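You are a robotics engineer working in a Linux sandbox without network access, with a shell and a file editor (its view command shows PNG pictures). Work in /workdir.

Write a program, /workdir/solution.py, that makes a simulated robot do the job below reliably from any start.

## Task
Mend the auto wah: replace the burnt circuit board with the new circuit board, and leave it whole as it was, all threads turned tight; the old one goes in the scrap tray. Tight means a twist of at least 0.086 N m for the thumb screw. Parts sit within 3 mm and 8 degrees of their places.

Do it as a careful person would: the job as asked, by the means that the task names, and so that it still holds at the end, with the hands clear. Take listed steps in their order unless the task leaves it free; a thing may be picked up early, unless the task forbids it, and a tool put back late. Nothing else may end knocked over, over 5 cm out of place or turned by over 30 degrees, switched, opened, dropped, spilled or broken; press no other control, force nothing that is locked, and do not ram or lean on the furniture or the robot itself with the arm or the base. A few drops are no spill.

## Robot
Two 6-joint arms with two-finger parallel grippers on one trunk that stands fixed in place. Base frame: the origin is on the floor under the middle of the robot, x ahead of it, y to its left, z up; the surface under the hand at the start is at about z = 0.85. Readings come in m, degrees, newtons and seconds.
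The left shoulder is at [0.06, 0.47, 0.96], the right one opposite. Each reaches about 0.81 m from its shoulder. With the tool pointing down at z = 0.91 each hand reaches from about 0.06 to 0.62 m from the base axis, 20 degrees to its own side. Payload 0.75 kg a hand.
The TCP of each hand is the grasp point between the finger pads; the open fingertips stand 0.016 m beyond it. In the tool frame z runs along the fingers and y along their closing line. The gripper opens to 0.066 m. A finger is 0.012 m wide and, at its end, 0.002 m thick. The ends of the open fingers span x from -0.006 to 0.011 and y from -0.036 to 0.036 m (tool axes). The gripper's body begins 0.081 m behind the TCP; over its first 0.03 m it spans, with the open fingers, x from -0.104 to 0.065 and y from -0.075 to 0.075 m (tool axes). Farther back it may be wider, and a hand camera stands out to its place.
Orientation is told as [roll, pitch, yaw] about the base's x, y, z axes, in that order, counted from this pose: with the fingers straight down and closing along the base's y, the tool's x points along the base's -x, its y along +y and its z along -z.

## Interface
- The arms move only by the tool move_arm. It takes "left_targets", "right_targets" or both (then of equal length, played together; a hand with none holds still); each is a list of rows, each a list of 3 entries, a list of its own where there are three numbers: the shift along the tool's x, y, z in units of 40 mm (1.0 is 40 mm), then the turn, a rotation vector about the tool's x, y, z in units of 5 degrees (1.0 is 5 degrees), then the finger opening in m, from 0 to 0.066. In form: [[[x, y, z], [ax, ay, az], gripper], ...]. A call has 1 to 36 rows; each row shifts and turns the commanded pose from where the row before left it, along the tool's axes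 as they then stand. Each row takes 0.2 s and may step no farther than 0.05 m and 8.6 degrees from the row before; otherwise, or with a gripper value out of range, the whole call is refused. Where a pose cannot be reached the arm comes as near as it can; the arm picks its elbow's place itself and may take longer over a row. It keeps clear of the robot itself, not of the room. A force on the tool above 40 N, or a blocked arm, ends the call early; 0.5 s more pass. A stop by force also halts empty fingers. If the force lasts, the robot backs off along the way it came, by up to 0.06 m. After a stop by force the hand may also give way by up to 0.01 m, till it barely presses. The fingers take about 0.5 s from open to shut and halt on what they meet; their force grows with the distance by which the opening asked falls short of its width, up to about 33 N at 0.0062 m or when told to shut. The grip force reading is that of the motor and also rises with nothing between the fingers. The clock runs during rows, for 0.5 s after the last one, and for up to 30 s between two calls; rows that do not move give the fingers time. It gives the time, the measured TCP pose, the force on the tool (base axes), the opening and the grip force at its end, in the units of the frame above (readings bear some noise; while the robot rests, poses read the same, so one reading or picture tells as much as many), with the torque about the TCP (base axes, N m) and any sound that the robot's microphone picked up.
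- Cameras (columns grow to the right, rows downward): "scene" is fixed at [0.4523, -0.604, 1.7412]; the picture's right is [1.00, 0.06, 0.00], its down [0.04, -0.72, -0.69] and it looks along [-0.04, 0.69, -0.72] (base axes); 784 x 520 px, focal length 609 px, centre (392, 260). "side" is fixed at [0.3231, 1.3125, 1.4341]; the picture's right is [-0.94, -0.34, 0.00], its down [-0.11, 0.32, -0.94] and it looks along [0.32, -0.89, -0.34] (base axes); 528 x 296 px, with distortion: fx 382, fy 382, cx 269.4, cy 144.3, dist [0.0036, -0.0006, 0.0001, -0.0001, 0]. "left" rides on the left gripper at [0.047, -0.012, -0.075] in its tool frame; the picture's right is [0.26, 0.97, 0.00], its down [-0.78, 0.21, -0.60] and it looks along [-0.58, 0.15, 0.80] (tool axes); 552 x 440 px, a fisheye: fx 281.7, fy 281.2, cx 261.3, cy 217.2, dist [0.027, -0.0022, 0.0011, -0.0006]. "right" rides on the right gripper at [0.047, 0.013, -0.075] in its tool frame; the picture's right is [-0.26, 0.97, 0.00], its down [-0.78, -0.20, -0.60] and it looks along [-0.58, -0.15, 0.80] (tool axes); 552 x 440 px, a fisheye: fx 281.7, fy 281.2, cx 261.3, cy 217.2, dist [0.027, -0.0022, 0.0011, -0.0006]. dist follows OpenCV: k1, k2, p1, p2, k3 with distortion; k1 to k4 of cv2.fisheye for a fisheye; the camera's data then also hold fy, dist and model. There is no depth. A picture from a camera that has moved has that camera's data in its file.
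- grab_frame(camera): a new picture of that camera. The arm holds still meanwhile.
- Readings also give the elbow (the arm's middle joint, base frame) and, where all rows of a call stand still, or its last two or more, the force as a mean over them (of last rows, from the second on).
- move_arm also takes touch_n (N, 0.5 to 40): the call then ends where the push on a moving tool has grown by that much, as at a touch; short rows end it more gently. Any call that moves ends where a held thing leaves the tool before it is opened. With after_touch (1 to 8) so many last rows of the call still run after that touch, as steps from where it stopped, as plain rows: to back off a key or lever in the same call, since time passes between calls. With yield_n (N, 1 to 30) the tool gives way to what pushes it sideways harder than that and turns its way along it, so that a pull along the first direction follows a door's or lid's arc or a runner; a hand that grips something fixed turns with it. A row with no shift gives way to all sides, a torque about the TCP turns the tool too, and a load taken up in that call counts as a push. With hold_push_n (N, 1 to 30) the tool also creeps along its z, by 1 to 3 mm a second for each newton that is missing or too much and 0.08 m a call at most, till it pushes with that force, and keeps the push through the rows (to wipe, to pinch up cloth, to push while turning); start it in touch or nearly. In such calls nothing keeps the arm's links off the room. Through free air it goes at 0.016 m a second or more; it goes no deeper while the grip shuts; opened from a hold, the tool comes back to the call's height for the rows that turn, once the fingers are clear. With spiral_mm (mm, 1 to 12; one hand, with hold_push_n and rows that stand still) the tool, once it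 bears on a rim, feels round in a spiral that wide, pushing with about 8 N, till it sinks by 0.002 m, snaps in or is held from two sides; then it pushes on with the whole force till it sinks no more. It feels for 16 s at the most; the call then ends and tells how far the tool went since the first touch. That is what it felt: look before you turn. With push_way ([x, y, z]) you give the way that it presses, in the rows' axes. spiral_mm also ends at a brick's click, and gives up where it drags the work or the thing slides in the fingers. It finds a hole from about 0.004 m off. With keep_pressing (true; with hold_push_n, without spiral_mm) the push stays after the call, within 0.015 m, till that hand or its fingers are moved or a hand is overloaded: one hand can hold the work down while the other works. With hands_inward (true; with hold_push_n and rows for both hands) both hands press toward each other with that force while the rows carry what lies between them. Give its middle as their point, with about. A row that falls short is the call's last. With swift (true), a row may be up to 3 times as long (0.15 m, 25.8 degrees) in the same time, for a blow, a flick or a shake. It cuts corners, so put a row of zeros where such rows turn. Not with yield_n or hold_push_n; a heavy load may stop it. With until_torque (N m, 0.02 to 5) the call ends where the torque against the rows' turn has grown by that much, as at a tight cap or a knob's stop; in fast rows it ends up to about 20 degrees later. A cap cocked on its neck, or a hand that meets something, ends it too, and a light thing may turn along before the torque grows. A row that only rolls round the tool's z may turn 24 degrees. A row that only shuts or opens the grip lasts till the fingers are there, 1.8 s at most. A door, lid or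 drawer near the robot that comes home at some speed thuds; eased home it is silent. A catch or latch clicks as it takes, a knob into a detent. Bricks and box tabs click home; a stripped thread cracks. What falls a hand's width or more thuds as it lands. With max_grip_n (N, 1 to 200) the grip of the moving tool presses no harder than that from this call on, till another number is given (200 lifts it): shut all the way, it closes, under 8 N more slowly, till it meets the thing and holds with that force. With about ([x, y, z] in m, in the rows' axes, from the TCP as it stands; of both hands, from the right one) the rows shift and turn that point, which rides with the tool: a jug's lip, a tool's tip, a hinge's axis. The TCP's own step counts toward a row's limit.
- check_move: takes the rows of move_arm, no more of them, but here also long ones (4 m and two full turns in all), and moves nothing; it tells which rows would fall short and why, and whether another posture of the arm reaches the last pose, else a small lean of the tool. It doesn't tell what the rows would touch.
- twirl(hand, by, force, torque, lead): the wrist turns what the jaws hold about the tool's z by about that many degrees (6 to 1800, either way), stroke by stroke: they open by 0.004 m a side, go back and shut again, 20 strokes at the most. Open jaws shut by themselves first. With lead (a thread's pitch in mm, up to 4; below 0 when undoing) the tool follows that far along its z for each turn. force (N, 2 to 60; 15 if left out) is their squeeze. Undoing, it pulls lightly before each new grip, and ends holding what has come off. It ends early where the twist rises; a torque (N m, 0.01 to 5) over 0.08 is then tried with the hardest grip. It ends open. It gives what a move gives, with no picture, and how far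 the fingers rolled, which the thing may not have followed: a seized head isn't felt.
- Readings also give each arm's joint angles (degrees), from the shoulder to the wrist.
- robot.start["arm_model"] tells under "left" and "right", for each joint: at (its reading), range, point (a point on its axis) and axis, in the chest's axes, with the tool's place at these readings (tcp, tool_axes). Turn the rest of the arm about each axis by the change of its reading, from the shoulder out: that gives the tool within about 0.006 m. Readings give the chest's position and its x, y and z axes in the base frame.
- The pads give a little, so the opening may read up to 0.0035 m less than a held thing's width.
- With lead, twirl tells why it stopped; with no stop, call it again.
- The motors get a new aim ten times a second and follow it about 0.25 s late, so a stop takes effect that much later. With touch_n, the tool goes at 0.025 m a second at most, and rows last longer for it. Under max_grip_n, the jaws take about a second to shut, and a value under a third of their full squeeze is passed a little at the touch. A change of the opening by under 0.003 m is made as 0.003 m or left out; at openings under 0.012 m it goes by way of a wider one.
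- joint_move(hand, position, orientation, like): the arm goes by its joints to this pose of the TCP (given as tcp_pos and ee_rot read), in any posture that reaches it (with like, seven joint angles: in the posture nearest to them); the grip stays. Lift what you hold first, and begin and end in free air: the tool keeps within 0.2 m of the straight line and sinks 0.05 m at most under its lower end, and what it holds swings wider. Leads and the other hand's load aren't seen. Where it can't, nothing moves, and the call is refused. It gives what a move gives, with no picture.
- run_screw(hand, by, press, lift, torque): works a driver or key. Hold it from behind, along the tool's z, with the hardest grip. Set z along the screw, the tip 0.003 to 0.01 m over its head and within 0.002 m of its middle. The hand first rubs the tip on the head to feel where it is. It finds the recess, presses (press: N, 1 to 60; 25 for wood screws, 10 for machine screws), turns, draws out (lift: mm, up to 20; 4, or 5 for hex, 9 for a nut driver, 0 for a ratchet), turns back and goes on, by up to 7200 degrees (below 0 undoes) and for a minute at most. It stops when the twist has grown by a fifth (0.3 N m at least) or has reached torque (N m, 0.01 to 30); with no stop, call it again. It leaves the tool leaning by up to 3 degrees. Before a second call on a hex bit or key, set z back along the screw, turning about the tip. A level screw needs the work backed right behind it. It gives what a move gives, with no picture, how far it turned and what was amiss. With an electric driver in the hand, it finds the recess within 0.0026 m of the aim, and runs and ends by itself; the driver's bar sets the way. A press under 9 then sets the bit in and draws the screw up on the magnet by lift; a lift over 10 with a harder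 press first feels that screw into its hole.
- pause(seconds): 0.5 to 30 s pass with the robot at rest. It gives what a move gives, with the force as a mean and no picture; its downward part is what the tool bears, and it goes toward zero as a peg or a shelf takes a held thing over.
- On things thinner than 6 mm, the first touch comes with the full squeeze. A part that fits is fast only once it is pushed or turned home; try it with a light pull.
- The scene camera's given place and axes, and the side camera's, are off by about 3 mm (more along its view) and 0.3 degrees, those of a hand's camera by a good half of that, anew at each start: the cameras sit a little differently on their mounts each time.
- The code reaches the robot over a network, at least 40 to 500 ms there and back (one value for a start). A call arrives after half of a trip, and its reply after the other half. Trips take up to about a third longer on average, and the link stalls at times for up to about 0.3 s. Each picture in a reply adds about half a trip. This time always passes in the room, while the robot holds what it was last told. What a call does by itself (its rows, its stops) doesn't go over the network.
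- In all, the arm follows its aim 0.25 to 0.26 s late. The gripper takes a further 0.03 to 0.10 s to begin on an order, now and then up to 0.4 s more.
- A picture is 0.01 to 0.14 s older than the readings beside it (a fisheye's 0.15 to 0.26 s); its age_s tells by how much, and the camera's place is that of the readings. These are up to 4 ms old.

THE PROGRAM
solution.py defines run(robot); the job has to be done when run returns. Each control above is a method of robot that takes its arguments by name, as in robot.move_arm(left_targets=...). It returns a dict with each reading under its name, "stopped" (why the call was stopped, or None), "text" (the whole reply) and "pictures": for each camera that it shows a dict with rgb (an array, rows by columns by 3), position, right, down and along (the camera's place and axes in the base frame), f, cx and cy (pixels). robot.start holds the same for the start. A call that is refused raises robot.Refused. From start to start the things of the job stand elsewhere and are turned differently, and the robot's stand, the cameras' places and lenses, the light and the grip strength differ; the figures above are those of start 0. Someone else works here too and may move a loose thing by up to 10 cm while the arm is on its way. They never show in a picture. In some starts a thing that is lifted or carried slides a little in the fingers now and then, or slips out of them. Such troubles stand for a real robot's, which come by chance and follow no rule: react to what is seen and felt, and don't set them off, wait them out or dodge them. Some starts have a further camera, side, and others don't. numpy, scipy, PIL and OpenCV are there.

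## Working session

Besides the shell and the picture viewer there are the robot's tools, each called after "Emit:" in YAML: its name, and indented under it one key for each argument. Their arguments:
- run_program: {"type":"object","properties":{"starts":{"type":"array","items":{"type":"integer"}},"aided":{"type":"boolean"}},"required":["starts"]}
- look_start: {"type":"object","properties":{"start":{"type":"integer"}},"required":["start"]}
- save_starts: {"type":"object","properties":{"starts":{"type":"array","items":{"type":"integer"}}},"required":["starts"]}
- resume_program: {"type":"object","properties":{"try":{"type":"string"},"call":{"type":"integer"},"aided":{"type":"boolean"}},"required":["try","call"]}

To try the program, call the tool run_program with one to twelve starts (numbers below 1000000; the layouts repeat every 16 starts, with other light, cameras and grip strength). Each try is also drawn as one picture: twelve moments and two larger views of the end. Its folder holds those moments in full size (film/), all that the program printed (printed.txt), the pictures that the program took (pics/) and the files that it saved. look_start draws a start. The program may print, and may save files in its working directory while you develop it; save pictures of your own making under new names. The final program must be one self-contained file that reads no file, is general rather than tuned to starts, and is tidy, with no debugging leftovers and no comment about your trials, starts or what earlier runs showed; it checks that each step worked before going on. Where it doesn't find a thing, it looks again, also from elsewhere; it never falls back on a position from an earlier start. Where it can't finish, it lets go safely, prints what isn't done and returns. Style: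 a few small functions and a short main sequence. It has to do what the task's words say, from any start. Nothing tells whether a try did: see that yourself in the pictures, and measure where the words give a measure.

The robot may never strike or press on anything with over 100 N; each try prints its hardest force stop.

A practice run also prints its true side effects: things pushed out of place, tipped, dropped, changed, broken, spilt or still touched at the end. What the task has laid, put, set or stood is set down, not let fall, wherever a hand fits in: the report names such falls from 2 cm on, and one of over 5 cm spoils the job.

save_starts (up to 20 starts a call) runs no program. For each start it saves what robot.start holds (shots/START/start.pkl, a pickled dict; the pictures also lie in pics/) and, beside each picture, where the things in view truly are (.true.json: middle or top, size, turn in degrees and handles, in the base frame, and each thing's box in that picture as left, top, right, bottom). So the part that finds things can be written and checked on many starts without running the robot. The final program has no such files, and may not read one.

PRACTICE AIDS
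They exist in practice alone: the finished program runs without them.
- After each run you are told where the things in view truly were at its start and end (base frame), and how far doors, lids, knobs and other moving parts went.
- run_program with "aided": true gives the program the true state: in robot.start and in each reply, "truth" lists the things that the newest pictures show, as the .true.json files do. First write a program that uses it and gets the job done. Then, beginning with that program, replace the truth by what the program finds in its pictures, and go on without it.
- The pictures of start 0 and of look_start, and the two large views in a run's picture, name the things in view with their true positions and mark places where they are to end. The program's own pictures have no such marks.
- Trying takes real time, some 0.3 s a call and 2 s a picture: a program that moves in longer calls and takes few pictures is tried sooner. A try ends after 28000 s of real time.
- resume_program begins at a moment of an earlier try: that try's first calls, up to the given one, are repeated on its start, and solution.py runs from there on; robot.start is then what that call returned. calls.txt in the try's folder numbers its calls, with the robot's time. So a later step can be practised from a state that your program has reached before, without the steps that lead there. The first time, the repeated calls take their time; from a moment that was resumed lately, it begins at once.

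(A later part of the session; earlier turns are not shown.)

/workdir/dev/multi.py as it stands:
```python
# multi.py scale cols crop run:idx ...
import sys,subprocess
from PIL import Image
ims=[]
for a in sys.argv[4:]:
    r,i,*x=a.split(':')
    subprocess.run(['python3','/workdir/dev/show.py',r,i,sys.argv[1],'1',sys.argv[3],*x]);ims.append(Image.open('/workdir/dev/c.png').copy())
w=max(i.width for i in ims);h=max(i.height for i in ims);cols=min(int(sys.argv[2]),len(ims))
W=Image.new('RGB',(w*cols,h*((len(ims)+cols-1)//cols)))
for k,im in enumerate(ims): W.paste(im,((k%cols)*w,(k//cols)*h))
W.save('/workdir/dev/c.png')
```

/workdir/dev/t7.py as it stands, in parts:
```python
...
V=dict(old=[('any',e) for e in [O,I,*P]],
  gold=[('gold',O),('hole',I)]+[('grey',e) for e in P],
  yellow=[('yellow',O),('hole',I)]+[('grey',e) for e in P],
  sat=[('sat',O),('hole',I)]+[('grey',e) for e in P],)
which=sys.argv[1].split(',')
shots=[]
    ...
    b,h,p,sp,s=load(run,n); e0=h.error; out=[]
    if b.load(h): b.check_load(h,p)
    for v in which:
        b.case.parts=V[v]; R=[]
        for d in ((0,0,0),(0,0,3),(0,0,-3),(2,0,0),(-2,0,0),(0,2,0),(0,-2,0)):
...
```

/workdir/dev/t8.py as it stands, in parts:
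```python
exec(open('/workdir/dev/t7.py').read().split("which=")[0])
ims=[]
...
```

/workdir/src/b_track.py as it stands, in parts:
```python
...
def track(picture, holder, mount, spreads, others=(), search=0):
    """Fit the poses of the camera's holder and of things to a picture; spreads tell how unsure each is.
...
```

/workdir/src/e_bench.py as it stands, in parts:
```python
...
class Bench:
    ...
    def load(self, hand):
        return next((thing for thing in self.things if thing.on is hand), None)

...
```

View /workdir/dev/c.png

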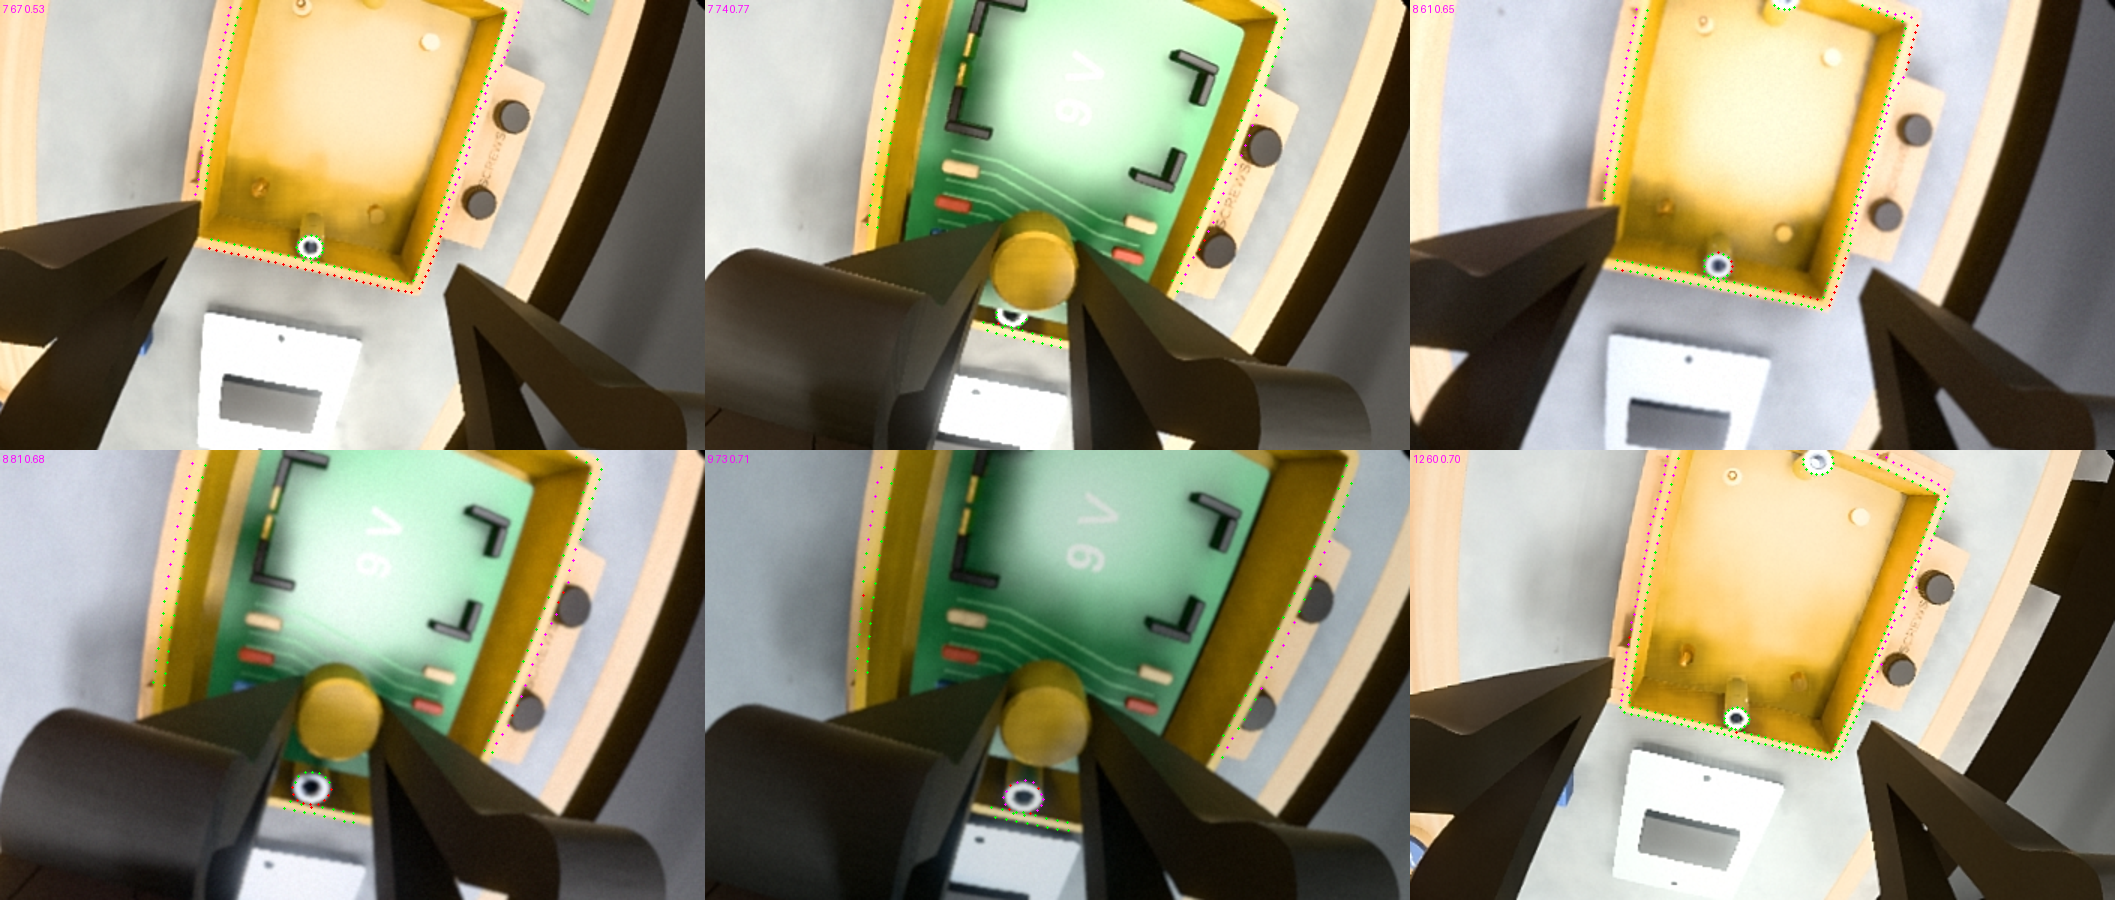

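```bash
cd /workdir && python3 - <<'E'
s=open('dev/t7.py').read()
s=s.replace("  sat=[","  inner=[('hole',I)]+[('grey',e) for e in P], innerh=[('hole',I)]+[('grey',e) for e in P]+[('hole',e) for e in H],\n  sat=[")
s=s.replace("which=sys","""import inspect
src=open('/workdir/src/b_track.py').read(); src=src[src.index('def track('):src.index('def search_for')]
T={'':track}
exec(src.replace('(7, 5, 3, 2, 2)','(14, 8, 5, 3, 2)').replace('else 7)','else 14)')); T['W']=track
which=sys""")
s=s.replace("b.case.parts=V[v];","b.case.parts=V[v.rstrip('W')]; track=T['W' if v[-1]=='W' else ''];")
s=s.replace("    if b.load(h): b.check","    track=T['']\n    if b.load(h): b.check")
open('dev/t7.py','w').write(s)
E
python3 dev/t7.py inner,innerW,innerhW | sed 's/inner//g'
```

```text
start3 81    1.00/1.00 [ 0.3  0.9 -2.5] bad 0 | W 1.00/1.00 [ 0.3  0.8 -2.5] bad 0 | hW 0.98/0.98 [ 0.3  0.8 -2.5] bad 0
start3 82    0.99/0.99 [ 0.5  0.9 -2.7] bad 0 | W 0.99/0.99 [ 0.5  0.9 -2.7] bad 0 | hW 0.95/0.96 [ 0.5  0.8 -2.7] bad 0
start3 87 L  1.00/1.00 [ 0.4  0.5 -2.6] bad 1 | W 1.00/1.00 [ 0.3  0.5 -2.6] bad 1 | hW 1.00/1.00 [ 0.3  0.5 -2.6] bad 1
start3 88 L  0.97/0.98 [ 0.5  0.8 -2.5] bad 0 | W 0.97/0.98 [ 0.5  0.9 -2.6] bad 0 | hW 0.94/0.95 [ 0.5  0.7 -2.5] bad 0
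start3 89 L  0.89/0.92 [ 0.2  1.  -2.7] bad 0 | W 0.89/0.89 [ 0.2  0.9 -2.7] bad 0 | hW 0.82/0.85 [ 0.2  1.  -2.7] bad 0
start3 90 L  0.79/0.79 [ 0.1  1.2 -2.4] bad 0 | W 0.79/0.80 [ 0.1  1.1 -2.4] bad 0 | hW 0.73/0.73 [ 0.1  1.3 -2.4] bad 0
start4 91    0.99/1.00 [ 0.6 -1.4 -0.1] bad 0 | W 0.99/1.00 [ 0.7 -1.2 -0.2] bad 0 | hW 0.96/0.97 [ 0.6 -1.4 -0.1] bad 0
start4 92    0.99/0.99 [ 0.8 -1.4 -0.4] bad 0 | W 0.99/1.00 [ 0.8 -1.4 -0.4] bad 0 | hW 0.93/0.93 [ 0.8 -1.3 -0.5] bad 0
start4 97 L  0.99/0.99 [ 0.9 -1.1 -0.5] bad 1 | W 0.99/0.99 [ 0.9 -1.1 -0.5] bad 1 | hW 0.99/0.99 [ 0.9 -1.1 -0.5] bad 1
start4 98 L  0.93/0.94 [ 1.  -1.3 -0.5] bad 0 | W 0.93/0.96 [ 1.1 -1.2 -0.6] bad 0 | hW 0.92/0.92 [ 1.1 -1.3 -0.6] bad 0
start4 99 L  0.97/0.97 [ 0.9 -1.  -0.4] bad 0 | W 0.97/0.97 [ 0.9 -1.  -0.4] bad 0 | hW 0.86/0.88 [ 0.8 -1.  -0.5] bad 0
start4 100 L  0.95/0.97 [ 0.4 -0.5 -0.6] bad 0 | W 0.97/0.97 [ 0.4 -0.5 -0.6] bad 0 | hW 0.89/0.90 [ 0.4 -0.4 -0.6] bad 0
start7 67    0.99/0.99 [1.  1.4 0.3] bad 0 | W 0.99/1.00 [1.  1.5 0.2] bad 0 | hW 0.99/1.00 [0.9 1.3 0.4] bad 0
start7 68    0.99/0.99 [1.  2.  0.2] bad 0 | W 0.98/0.99 [1.  2.1 0.1] bad 0 | hW 0.97/0.99 [1.  2.1 0.1] bad 0
start7 73 L  1.00/1.00 [1.1 1.4 0.4] bad 3 | W 1.00/1.00 [1.1 1.4 0.4] bad 2 | hW 1.00/1.00 [1.1 1.4 0.4] bad 2
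start7 74 L  0.99/0.99 [1.5 1.6 0.3] bad 0 | W 0.99/0.99 [1.5 1.6 0.3] bad 0 | hW 0.92/0.94 [1.5 1.5 0.3] bad 0
start7 75 L  0.99/0.99 [1.5 2.3 0.3] bad 0 | W 0.99/0.99 [1.5 2.4 0.3] bad 0 | hW 0.94/0.95 [1.5 2.4 0.3] bad 0
start7 76 L  0.87/0.94 [1.9 2.5 0.4] bad 1 | W 0.87/0.89 [1.9 2.5 0.3] bad 0 | hW 0.90/0.93 [1.9 2.8 0.3] bad 0
start8 61    0.95/0.96 [ 0.9 -1.9  2.4] bad 0 | W 0.95/0.95 [ 0.8 -2.   2.5] bad 0 | hW 0.96/0.96 [ 0.9 -2.   2.4] bad 0
start8 66    0.96/0.98 [5.7 3.5 2.7] bad 0 | W 0.97/0.97 [5.7 3.6 2.6] bad 0 | hW 0.95/0.97 [5.8 3.7 2.6] bad 0
start8 67    0.89/0.92 [7.  5.  2.4] bad 0 | W 0.90/0.91 [7.1 5.1 2.3] bad 0 | hW 0.90/0.92 [7.  5.  2.4] bad 0
start8 72    0.96/0.97 [6.1 4.4 2.1] bad 0 | W 0.95/0.96 [6.1 4.3 2.2] bad 0 | hW 0.95/0.96 [6.  4.2 2.3] bad 0
start8 73    0.92/0.94 [7.1 5.2 2.1] bad 0 | W 0.91/0.93 [7.1 5.3 1.9] bad 0 | hW 0.92/0.92 [7.  5.2 2.1] bad 0
start8 79 L  1.00/1.00 [6.7 4.8 2. ] bad 0 | W 0.99/1.00 [6.7 4.9 2. ] bad 0 | hW 0.99/1.00 [6.7 4.9 2. ] bad 0
start8 80 L  0.90/0.93 [6.9 4.9 2. ] bad 0 | W 0.87/0.90 [7.  4.9 2.1] bad 0 | hW 0.93/0.93 [7.  4.7 2. ] bad 0
start8 81 L  0.86/0.88 [7.3 5.4 1.8] bad 0 | W 0.88/0.88 [7.3 5.5 1.8] bad 0 | hW 0.87/0.89 [7.3 5.4 1.8] bad 0
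start8 82 L  0.89/0.91 [7.6 6.1 1.9] bad 0 | W 0.89/0.89 [7.6 6.1 1.9] bad 0 | hW 0.91/0.91 [7.6 6.2 1.9] bad 0
start9 64    0.99/0.99 [-1.2 -1.4  1.9] bad 0 | W 0.96/0.98 [-1.2 -1.5  2. ] bad 0 | hW 0.96/0.97 [-1.2 -1.2  1.8] bad 0
start9 65    0.93/0.96 [-0.9 -1.2  1.7] bad 0 | W 0.92/0.93 [-0.8 -1.1  1.6] bad 0 | hW 0.91/0.95 [-0.8 -1.2  1.6] bad 0
start9 71 L  1.00/1.00 [-0.8 -1.4  1.6] bad 5 | W 1.00/1.00 [-0.8 -1.4  1.6] bad 4 | hW 1.00/1.00 [-0.8 -1.4  1.6] bad 4
start9 72 L  0.91/0.91 [-0.5 -1.7  1.7] bad 0 | W 0.88/0.91 [-0.5 -1.7  1.7] bad 0 | hW 0.90/0.91 [-0.5 -1.8  1.7] bad 0
start9 73 L  0.79/0.81 [-0.2 -1.1  1.2] bad 2 | W 0.79/0.81 [-0.2 -1.3  1.3] bad 0 | hW 0.79/0.82 [-0.2 -1.2  1.3] bad 0
start9 74 L  0.72/0.75 [-1.  -0.7  1.3] bad 1 | W 0.74/0.75 [-1.  -0.7  1.3] bad 0 | hW 0.69/0.71 [-1.  -0.4  1.3] bad 0
start12 60    0.95/0.95 [ 0.4 -0.9 -1.1] bad 0 | W 0.95/0.95 [ 0.4 -0.9 -1.1] bad 0 | hW 0.91/0.92 [ 0.4 -0.9 -1.1] bad 0
start12 61    1.00/1.00 [ 0.7 -0.3 -1.5] bad 0 | W 1.00/1.00 [ 0.7 -0.3 -1.5] bad 0 | hW 0.99/0.99 [ 0.7 -0.2 -1.5] bad 0
start12 63    1.00/1.00 [ 0.9 -0.7 -1.2] bad 3 | W 1.00/1.00 [ 0.8 -0.7 -1.2] bad 0 | hW 0.99/1.00 [ 0.8 -0.7 -1.2] bad 0
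start12 64    0.63/0.64 [-3.4  5.2 -9.8] bad 3 | W 1.00/1.00 [ 0.4 -0.2 -1.4] bad 2 | hW 1.00/1.00 [ 0.4 -0.2 -1.5] bad 2
start12 65    0.60/0.62 [-2.4  4.1 -8.1] bad 4 | W 0.60/0.63 [-2.4  4.1 -8.1] bad 3 | hW 0.58/0.99 [ 0.8 -0.2 -1.6] bad 6
start12 71 L  0.47/0.87 [-1.5  7.  -6.4] bad 5 | W 0.87/0.87 [-1.5  7.  -6.5] bad 2 | hW 0.87/0.87 [-1.5  7.  -6.5] bad 2
start12 72 L  0.54/0.56 [ -5.2   7.3 -13.1] bad 4 | W 0.56/0.56 [ -4.9   6.9 -12.6] bad 2 | hW 0.56/0.56 [ -4.9   6.9 -12.6] bad 2
start12 73 L  0.51/0.52 [-3.5  5.2 -8.3] bad 4 | W 0.51/0.52 [-1.6  2.7 -4.9] bad 5 | hW 0.46/0.56 [-1.   2.2 -4.4] bad 5
start12 74 L  0.56/0.56 [-3.7  5.2 -6.5] bad 3 | W 0.56/0.87 [ 0.  -0.2 -0.8] bad 5 | hW 0.47/0.79 [ 0.  -0.2 -0.8] bad 5
start13 61    1.00/1.00 [ 1.7 -1.4 -2. ] bad 0 | W 1.00/1.00 [ 1.7 -1.4 -2. ] bad 0 | hW 0.98/0.99 [ 1.7 -1.4 -2. ] bad 0
start13 62    1.00/1.00 [ 1.5 -1.4 -2.1] bad 0 | W 0.99/0.99 [ 1.5 -1.4 -2.1] bad 0 | hW 0.99/1.00 [ 1.5 -1.3 -2.2] bad 0
start13 64    0.97/0.98 [ 1.8 -1.7 -2. ] bad 0 | W 0.96/0.98 [ 1.8 -1.7 -2. ] bad 0 | hW 0.95/0.97 [ 1.8 -1.7 -2. ] bad 0
start13 65    1.00/1.00 [ 1.7 -1.4 -1.9] bad 0 | W 0.99/1.00 [ 1.6 -1.4 -2. ] bad 0 | hW 0.98/0.99 [ 1.7 -1.4 -1.9] bad 0
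start13 71 L  0.87/0.98 [ 1.6 -2.  -2.2] bad 0 | W 0.89/0.98 [ 1.6 -2.  -2. ] bad 0 | hW 0.89/0.98 [ 1.6 -2.  -2. ] bad 0
start13 72 L  0.99/0.99 [ 1.7 -1.7 -1.8] bad 0 | W 0.99/0.99 [ 1.7 -1.7 -1.8] bad 0 | hW 0.99/0.99 [ 1.7 -1.7 -1.8] bad 0
start13 73 L  0.97/0.97 [ 1.7 -1.6 -1.9] bad 1 | W 0.96/0.97 [ 1.7 -1.6 -1.8] bad 0 | hW 0.94/0.94 [ 1.7 -1.5 -1.8] bad 0
start13 74 L  0.98/0.98 [ 1.2 -1.5 -2. ] bad 1 | W 0.95/0.97 [ 1.2 -1.4 -2. ] bad 0 | hW 0.90/0.93 [ 1.3 -1.4 -1.9] bad 0
start14 76    1.00/1.00 [ 1.4 -0.9  0.7] bad 0 | W 1.00/1.00 [ 1.4 -0.9  0.7] bad 0 | hW 0.99/0.99 [ 1.4 -0.9  0.7] bad 0
start14 77    1.00/1.00 [ 2.1 -0.8  0.5] bad 0 | W 1.00/1.00 [ 2.1 -0.8  0.5] bad 0 | hW 0.93/0.95 [ 2.1 -0.7  0.5] bad 0
start14 78    1.00/1.00 [ 1.6 -0.5  0.5] bad 0 | W 1.00/1.00 [ 1.6 -0.5  0.5] bad 0 | hW 0.96/0.97 [ 1.6 -0.4  0.4] bad 0
start14 84 L  1.00/1.00 [ 1.5 -1.   0.4] bad 0 | W 1.00/1.00 [ 1.5 -1.   0.4] bad 0 | hW 1.00/1.00 [ 1.5 -1.   0.4] bad 0
start14 85 L  0.99/0.99 [ 1.8 -0.6  0.5] bad 0 | W 0.99/0.99 [ 1.8 -0.6  0.5] bad 0 | hW 0.94/0.96 [ 1.7 -0.6  0.4] bad 0
start14 86 L  0.98/0.98 [ 2.  -0.5  0.3] bad 0 | W 0.97/0.98 [ 2.  -0.5  0.3] bad 0 | hW 0.93/0.93 [ 2.  -0.4  0.3] bad 0
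start14 87 L  0.96/0.98 [2.3 0.2 0.3] bad 0 | W 0.96/0.98 [2.3 0.3 0.2] bad 0 | hW 0.90/0.91 [2.3 0.3 0.2] bad 0
```

```bash
cd /workdir && python3 dev/show.py 025_start9 75,78,79,82,83,86 1.2 3 - nofit
```

```text
(no output)
```

View /workdir/dev/c.png

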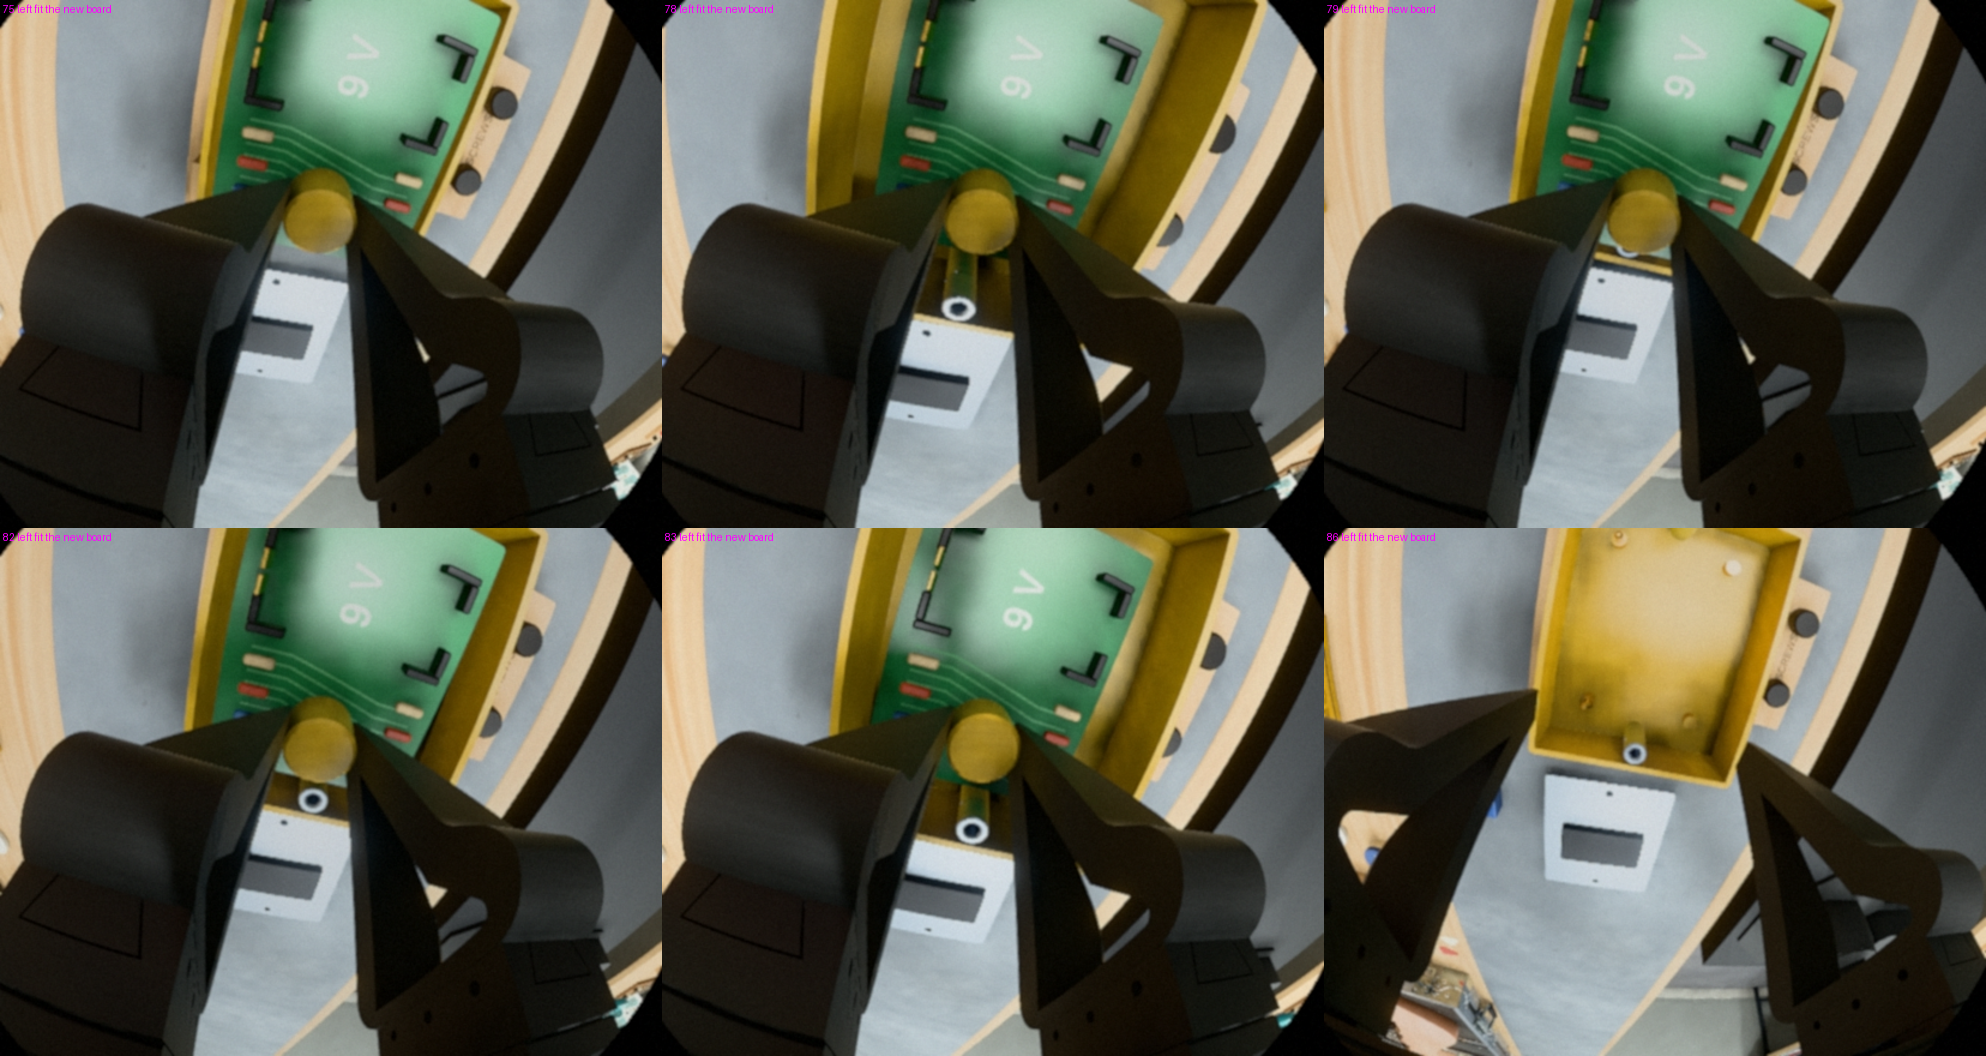

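```bash
cd /workdir && for s in 3 4 7 8 9 12 13 14; do echo "--- $s"; grep -E "STEP (undo|tighten)|TROUBLE a thumb|turned" runs/025_start$s/log.txt | awk '/STEP|TROUBLE/{printf "\n%s:", $3; next} {if ($4=="by") printf " %s(%s)", $3,$5; else printf " %s", $3}'; echo; done; echo; for s in 3 4 7 8 9 12 13 14; do awk '/STEP take out the burnt/{f=1} /STEP fit/{f=0} f' runs/025_start$s/log.txt | grep -A2 gripped | grep miss | cut -c1-45 | tr '\n' ' '; echo; done
```

```text
--- 3

undo: -0.2 0.5 1.0 1.6 2.3 2.8 3.5 3.4
undo: -1.0 -0.0 -0.2 0.9 1.0 2.4 0.7 0.1 0.9 0.8 1.3 2.2 4.1 4.0
a: 3.7 2.5 3.2 0.2 2.9 3.1 3.9 1.5 3.9 3.9 3.2 2.8
tighten: 4.3(330) 3.6(329) 3.0(329) 2.3(329) 1.5(330) 0.4(329) -0.3(221) -0.6(3)
tighten: 3.9(330) 3.4(330) 2.5(330) 2.1(329) 1.4(330) 0.9(330) 0.0(88) -0.2(134) -0.5(6)
--- 4

undo: -0.2 0.7 1.4 1.9 2.8 2.9 3.6 3.4
undo: -0.9 0.4 0.4 1.1 0.2 0.4 0.5 0.6 1.3 1.4 2.6 1.7 2.4 1.6
a: 2.1 1.8 3.2 1.9 2.2 2.7 2.3 2.0 1.3 1.0 1.3 1.3 1.1 1.3
a: 1.5 3.6 2.6 2.8 1.0 0.5 1.4 1.0 1.8 2.9 2.0 4.1 4.1
tighten: 3.0(330) 2.5(330) 2.0(329) 1.1(329) 0.5(330) -0.3(330) -1.1(209) -1.1(10)
tighten: 3.6(329) 2.8(330) 2.1(330) 1.3(330) 0.6(329) -0.1(329) -1.1(214) -1.5(6)
--- 7

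undo: -0.5 0.3 0.9 1.7 2.2 3.0 3.4 4.0
undo: -0.3 0.3 0.8 1.5 2.0 2.8 3.3 4.1
tighten: 3.3(330) 2.8(329) 2.0(330) 1.3(330) 0.6(330) -0.0(330) -0.5(218) -1.0(3)
tighten: 3.8(330) 3.3(330) 2.3(121) 2.3(330) 1.4(329) 0.8(69) 0.4(329) 0.3(330) -0.4(44) -0.4(8)
--- 8

undo: -0.2 0.6 1.3 1.6 2.5 3.2 3.7 4.4
undo: -1.0 -0.6 -0.4 0.9 1.2 2.1 3.0 3.0 3.0
tighten: 3.4(330) 2.9(330) 2.1(329) 1.5(329) 0.9(330) 0.2(329) -0.8(70) -1.1(71) -1.4(76) -1.2(10)
tighten: 3.6(329) 2.6(330) 2.1(329) 1.3(330) 0.6(330) -0.0(80) 0.0(330) -1.0(59) -0.9(82) -1.1(16)
--- 9

undo: -0.0 0.6 1.0 1.9 2.4 3.0 3.8 3.6
undo: -0.2 0.3 0.6 1.0 1.3 1.0 1.6 1.3 2.5 2.3 2.4 2.5
--- 12

undo: 0.3 1.2 2.1 2.4 3.3 4.0 4.5 5.9
undo: -0.5 0.4 1.4 1.5 1.8 3.1 3.3 3.8 3.1
--- 13

undo: -0.4 0.3 1.0 1.9 2.4 3.1 3.7 4.5
undo: -0.8 -0.1 0.5 1.0 1.8 2.4 3.1 3.5 4.1
tighten: 4.2(330) 2.8(329) 1.9(330) 1.6(330) 1.2(330) 0.6(90) -0.2(330) -1.2(74) -1.5(33)
tighten: 4.4(329) 4.0(329) 3.5(329) 2.7(330) 2.2(330) 1.5(330) 0.8(210) 0.4(6)
--- 14

undo: -0.2 0.6 1.1 1.7 2.7 3.1 3.8 3.8
undo: -0.7 0.1 0.3 1.1 2.0 1.7 2.9 3.5 1.7 3.7 3.3 2.0 2.6 2.2
a: 1.1 3.2 3.7 2.9 2.2 2.4 3.1 2.8
tighten: 3.5(330) 2.7(330) 2.3(329) 1.7(330) 0.8(330) 0.0(329) -0.5(215) -0.8(13)
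tighten: 3.7(330) 2.9(329) 2.3(329) 1.3(329) 0.8(330) 0.0(329) -0.4(209) -1.1(7)

   miss [-0.6  0.6  4.9  0.5  0.1  0.4] bias     miss [-0.   1.5  5.4  0.6 -0.   0.2] bias  
   miss [ 0.3  0.2  0.8 -0.1  0.  -0.1] bias     miss [-0.9  0.1  1.5  0.   0.   0. ] bias  
   miss [ 0.   1.9  4.8  0.5 -0.1  0.1] bias     miss [ 0.3 -0.4 -5.2 -0.4  0.3 -0.1] bias  
   miss [ 0.8 -1.4  0.1 -0.2  0.  -0. ] bias     miss [ 0.9 -0.5  0.2  0.1 -0.1  0. ] bias  
   miss [ 0.5 -0.7 -0.5 -0.1 -0.2 -0.3] bias     miss [ 0.2 -0.   0.3 -0.1 -0.   0.2] bias  
   miss [-0.3 -0.1  1.5 -0.2 -0.2  0.2] bias     miss [-0.6 -0.1  1.1  0.  -0.1 -0.2] bias  
   miss [ 0.4  1.2  4.3  0.5 -0.2  0.2] bias     miss [-0.3 -0.8 -2.5 -0.3  0.3 -0.1] bias  
   miss [ 0.3 -0.1  1.5 -0.1 -0.2  0.4] bias     miss [-0.2 -0.5  1.9  0.  -0.  -0.1] bias  
```

```bash
cd /workdir && awk '/STEP undo the second/{f=1} /TROUBLE/{f=0} f' runs/025_start4/log.txt | grep -E "LOOK|turned" | cut -c1-135 | sed -e 's/\[0.0, 0.0, 0.0\]//g' -e 's/tool.*//' | head -50
```

```text
   LOOK 20 #158 left [ 0.3 -1.  -0.8  0.7  0.  -0.7] screw 0.94 [0.0, -51.0, 2.5]  | plate 0.98  [0.0, 0.
   LOOK 21 #161 left [ 0.4 -0.7 -0.8  0.6 -0.  -0.7] screw 0.81 [0.0, -51.0, 2.3]  | plate 0.92  [0.0, 0.
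   LOOK 22 #165 left [ 0.1 -0.8 -1.   0.7  0.  -0.7] screw 0.66 [0.0, -51.0, 2.1]  | plate 0.89  [0.0, 0.
#171 turned -0.9 left t=211.7 
   LOOK 23 #175 left [ 0.  -0.9 -0.4  0.6  0.2 -0.6] screw 0.62 [0.0, -51.0, 3.4]  | plate 0.93  [0.0, 0.
#181 turned 0.4 left t=226.3 
   LOOK 24 #185 left [ 0.  -0.2 -1.   0.7  0.2 -1.1] screw 0.62 [0.0, -51.0, 3.4]  | plate 0.89  [0.0, 0.
#192 turned 0.4 left t=241.9 
   LOOK 25 #196 left [-0.1 -0.2 -1.1  0.7  0.3 -1.3] screw 0.69 [0.0, -51.0, 4.1]  | plate 0.91  [0.0, 0.
#202 turned 1.1 left t=256.7 
   LOOK 26 #207 left [-0.1 -0.3 -2.4  0.8  0.2 -1.1] screw 0.69 [0.0, -51.0, 3.2]  | plate 0.87  [0.0, 0.
#214 turned 0.2 left t=273.1 
   LOOK 27 #218 left [-0.1  0.1 -2.8  0.8  0.1 -1. ] screw 0.69 [0.0, -51.0, 3.4]  | plate 0.89  [0.0, 0.
#223 turned 0.4 left t=287.0 
   LOOK 28 #227 left [ 0.2 -0.2 -3.   0.9  0.  -1. ] screw 0.66 [0.0, -51.0, 3.5]  | plate 0.88  [0.0, 0.
#235 turned 0.5 left t=303.2 
   LOOK 29 #239 left [ 0.  -0.1 -3.1  0.9 -0.  -1. ] screw 0.66 [0.0, -51.0, 3.6]  | plate 0.87  [0.0, 0.
#246 turned 0.6 left t=318.7 
   LOOK 30 #250 left [ 0.  -0.1 -2.8  1.  -0.1 -1.1] screw 0.69 [0.0, -51.0, 4.3]  | plate 0.85  [0.0, 0.
#256 turned 1.3 left t=333.1 
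   LOOK 31 #261 left [ 0.1 -0.2 -2.4  1.1 -0.1 -1. ] screw 0.72 [0.0, -51.0, 4.4]  | plate 0.87  [0.0, 0.
#267 turned 1.4 left t=348.7 
   LOOK 32 #271 left [ 0.5 -0.5 -1.5  1.1  0.  -0.9] screw 0.69 [0.0, -51.0, 5.6]  | plate 0.86  [0.0, 0.
#277 turned 2.6 left t=363.5 
   LOOK 33 #281 left [ 0.5 -0.7 -2.   1.1 -0.  -0.8] screw 0.75 [0.0, -51.0, 4.7]  | plate 0.85  [0.0, 0.
#288 turned 1.7 left t=379.0 
   LOOK 34 #292 left [ 0.3 -0.8 -1.5  1.3 -0.  -0.9] screw 0.69 [0.0, -51.0, 5.4]  | plate 0.90  [0.0, 0.
#297 turned 2.4 left t=392.8 
   LOOK 35 #301 left [-0.  -0.8 -2.7  1.2 -0.  -1. ] screw 0.69 [0.0, -51.0, 4.6]  | plate 0.87  [0.0, 0.
#309 turned 1.6 left t=408.8 
```

```bash
cd /workdir && python3 dev/multi.py 2 4 130,0,400,290 025_start4:23 025_start4:29 025_start4:34 025_start3:27 025_start14:29 025_start14:33 025_start9:30 025_start4:10
```

```text
(no output)
```

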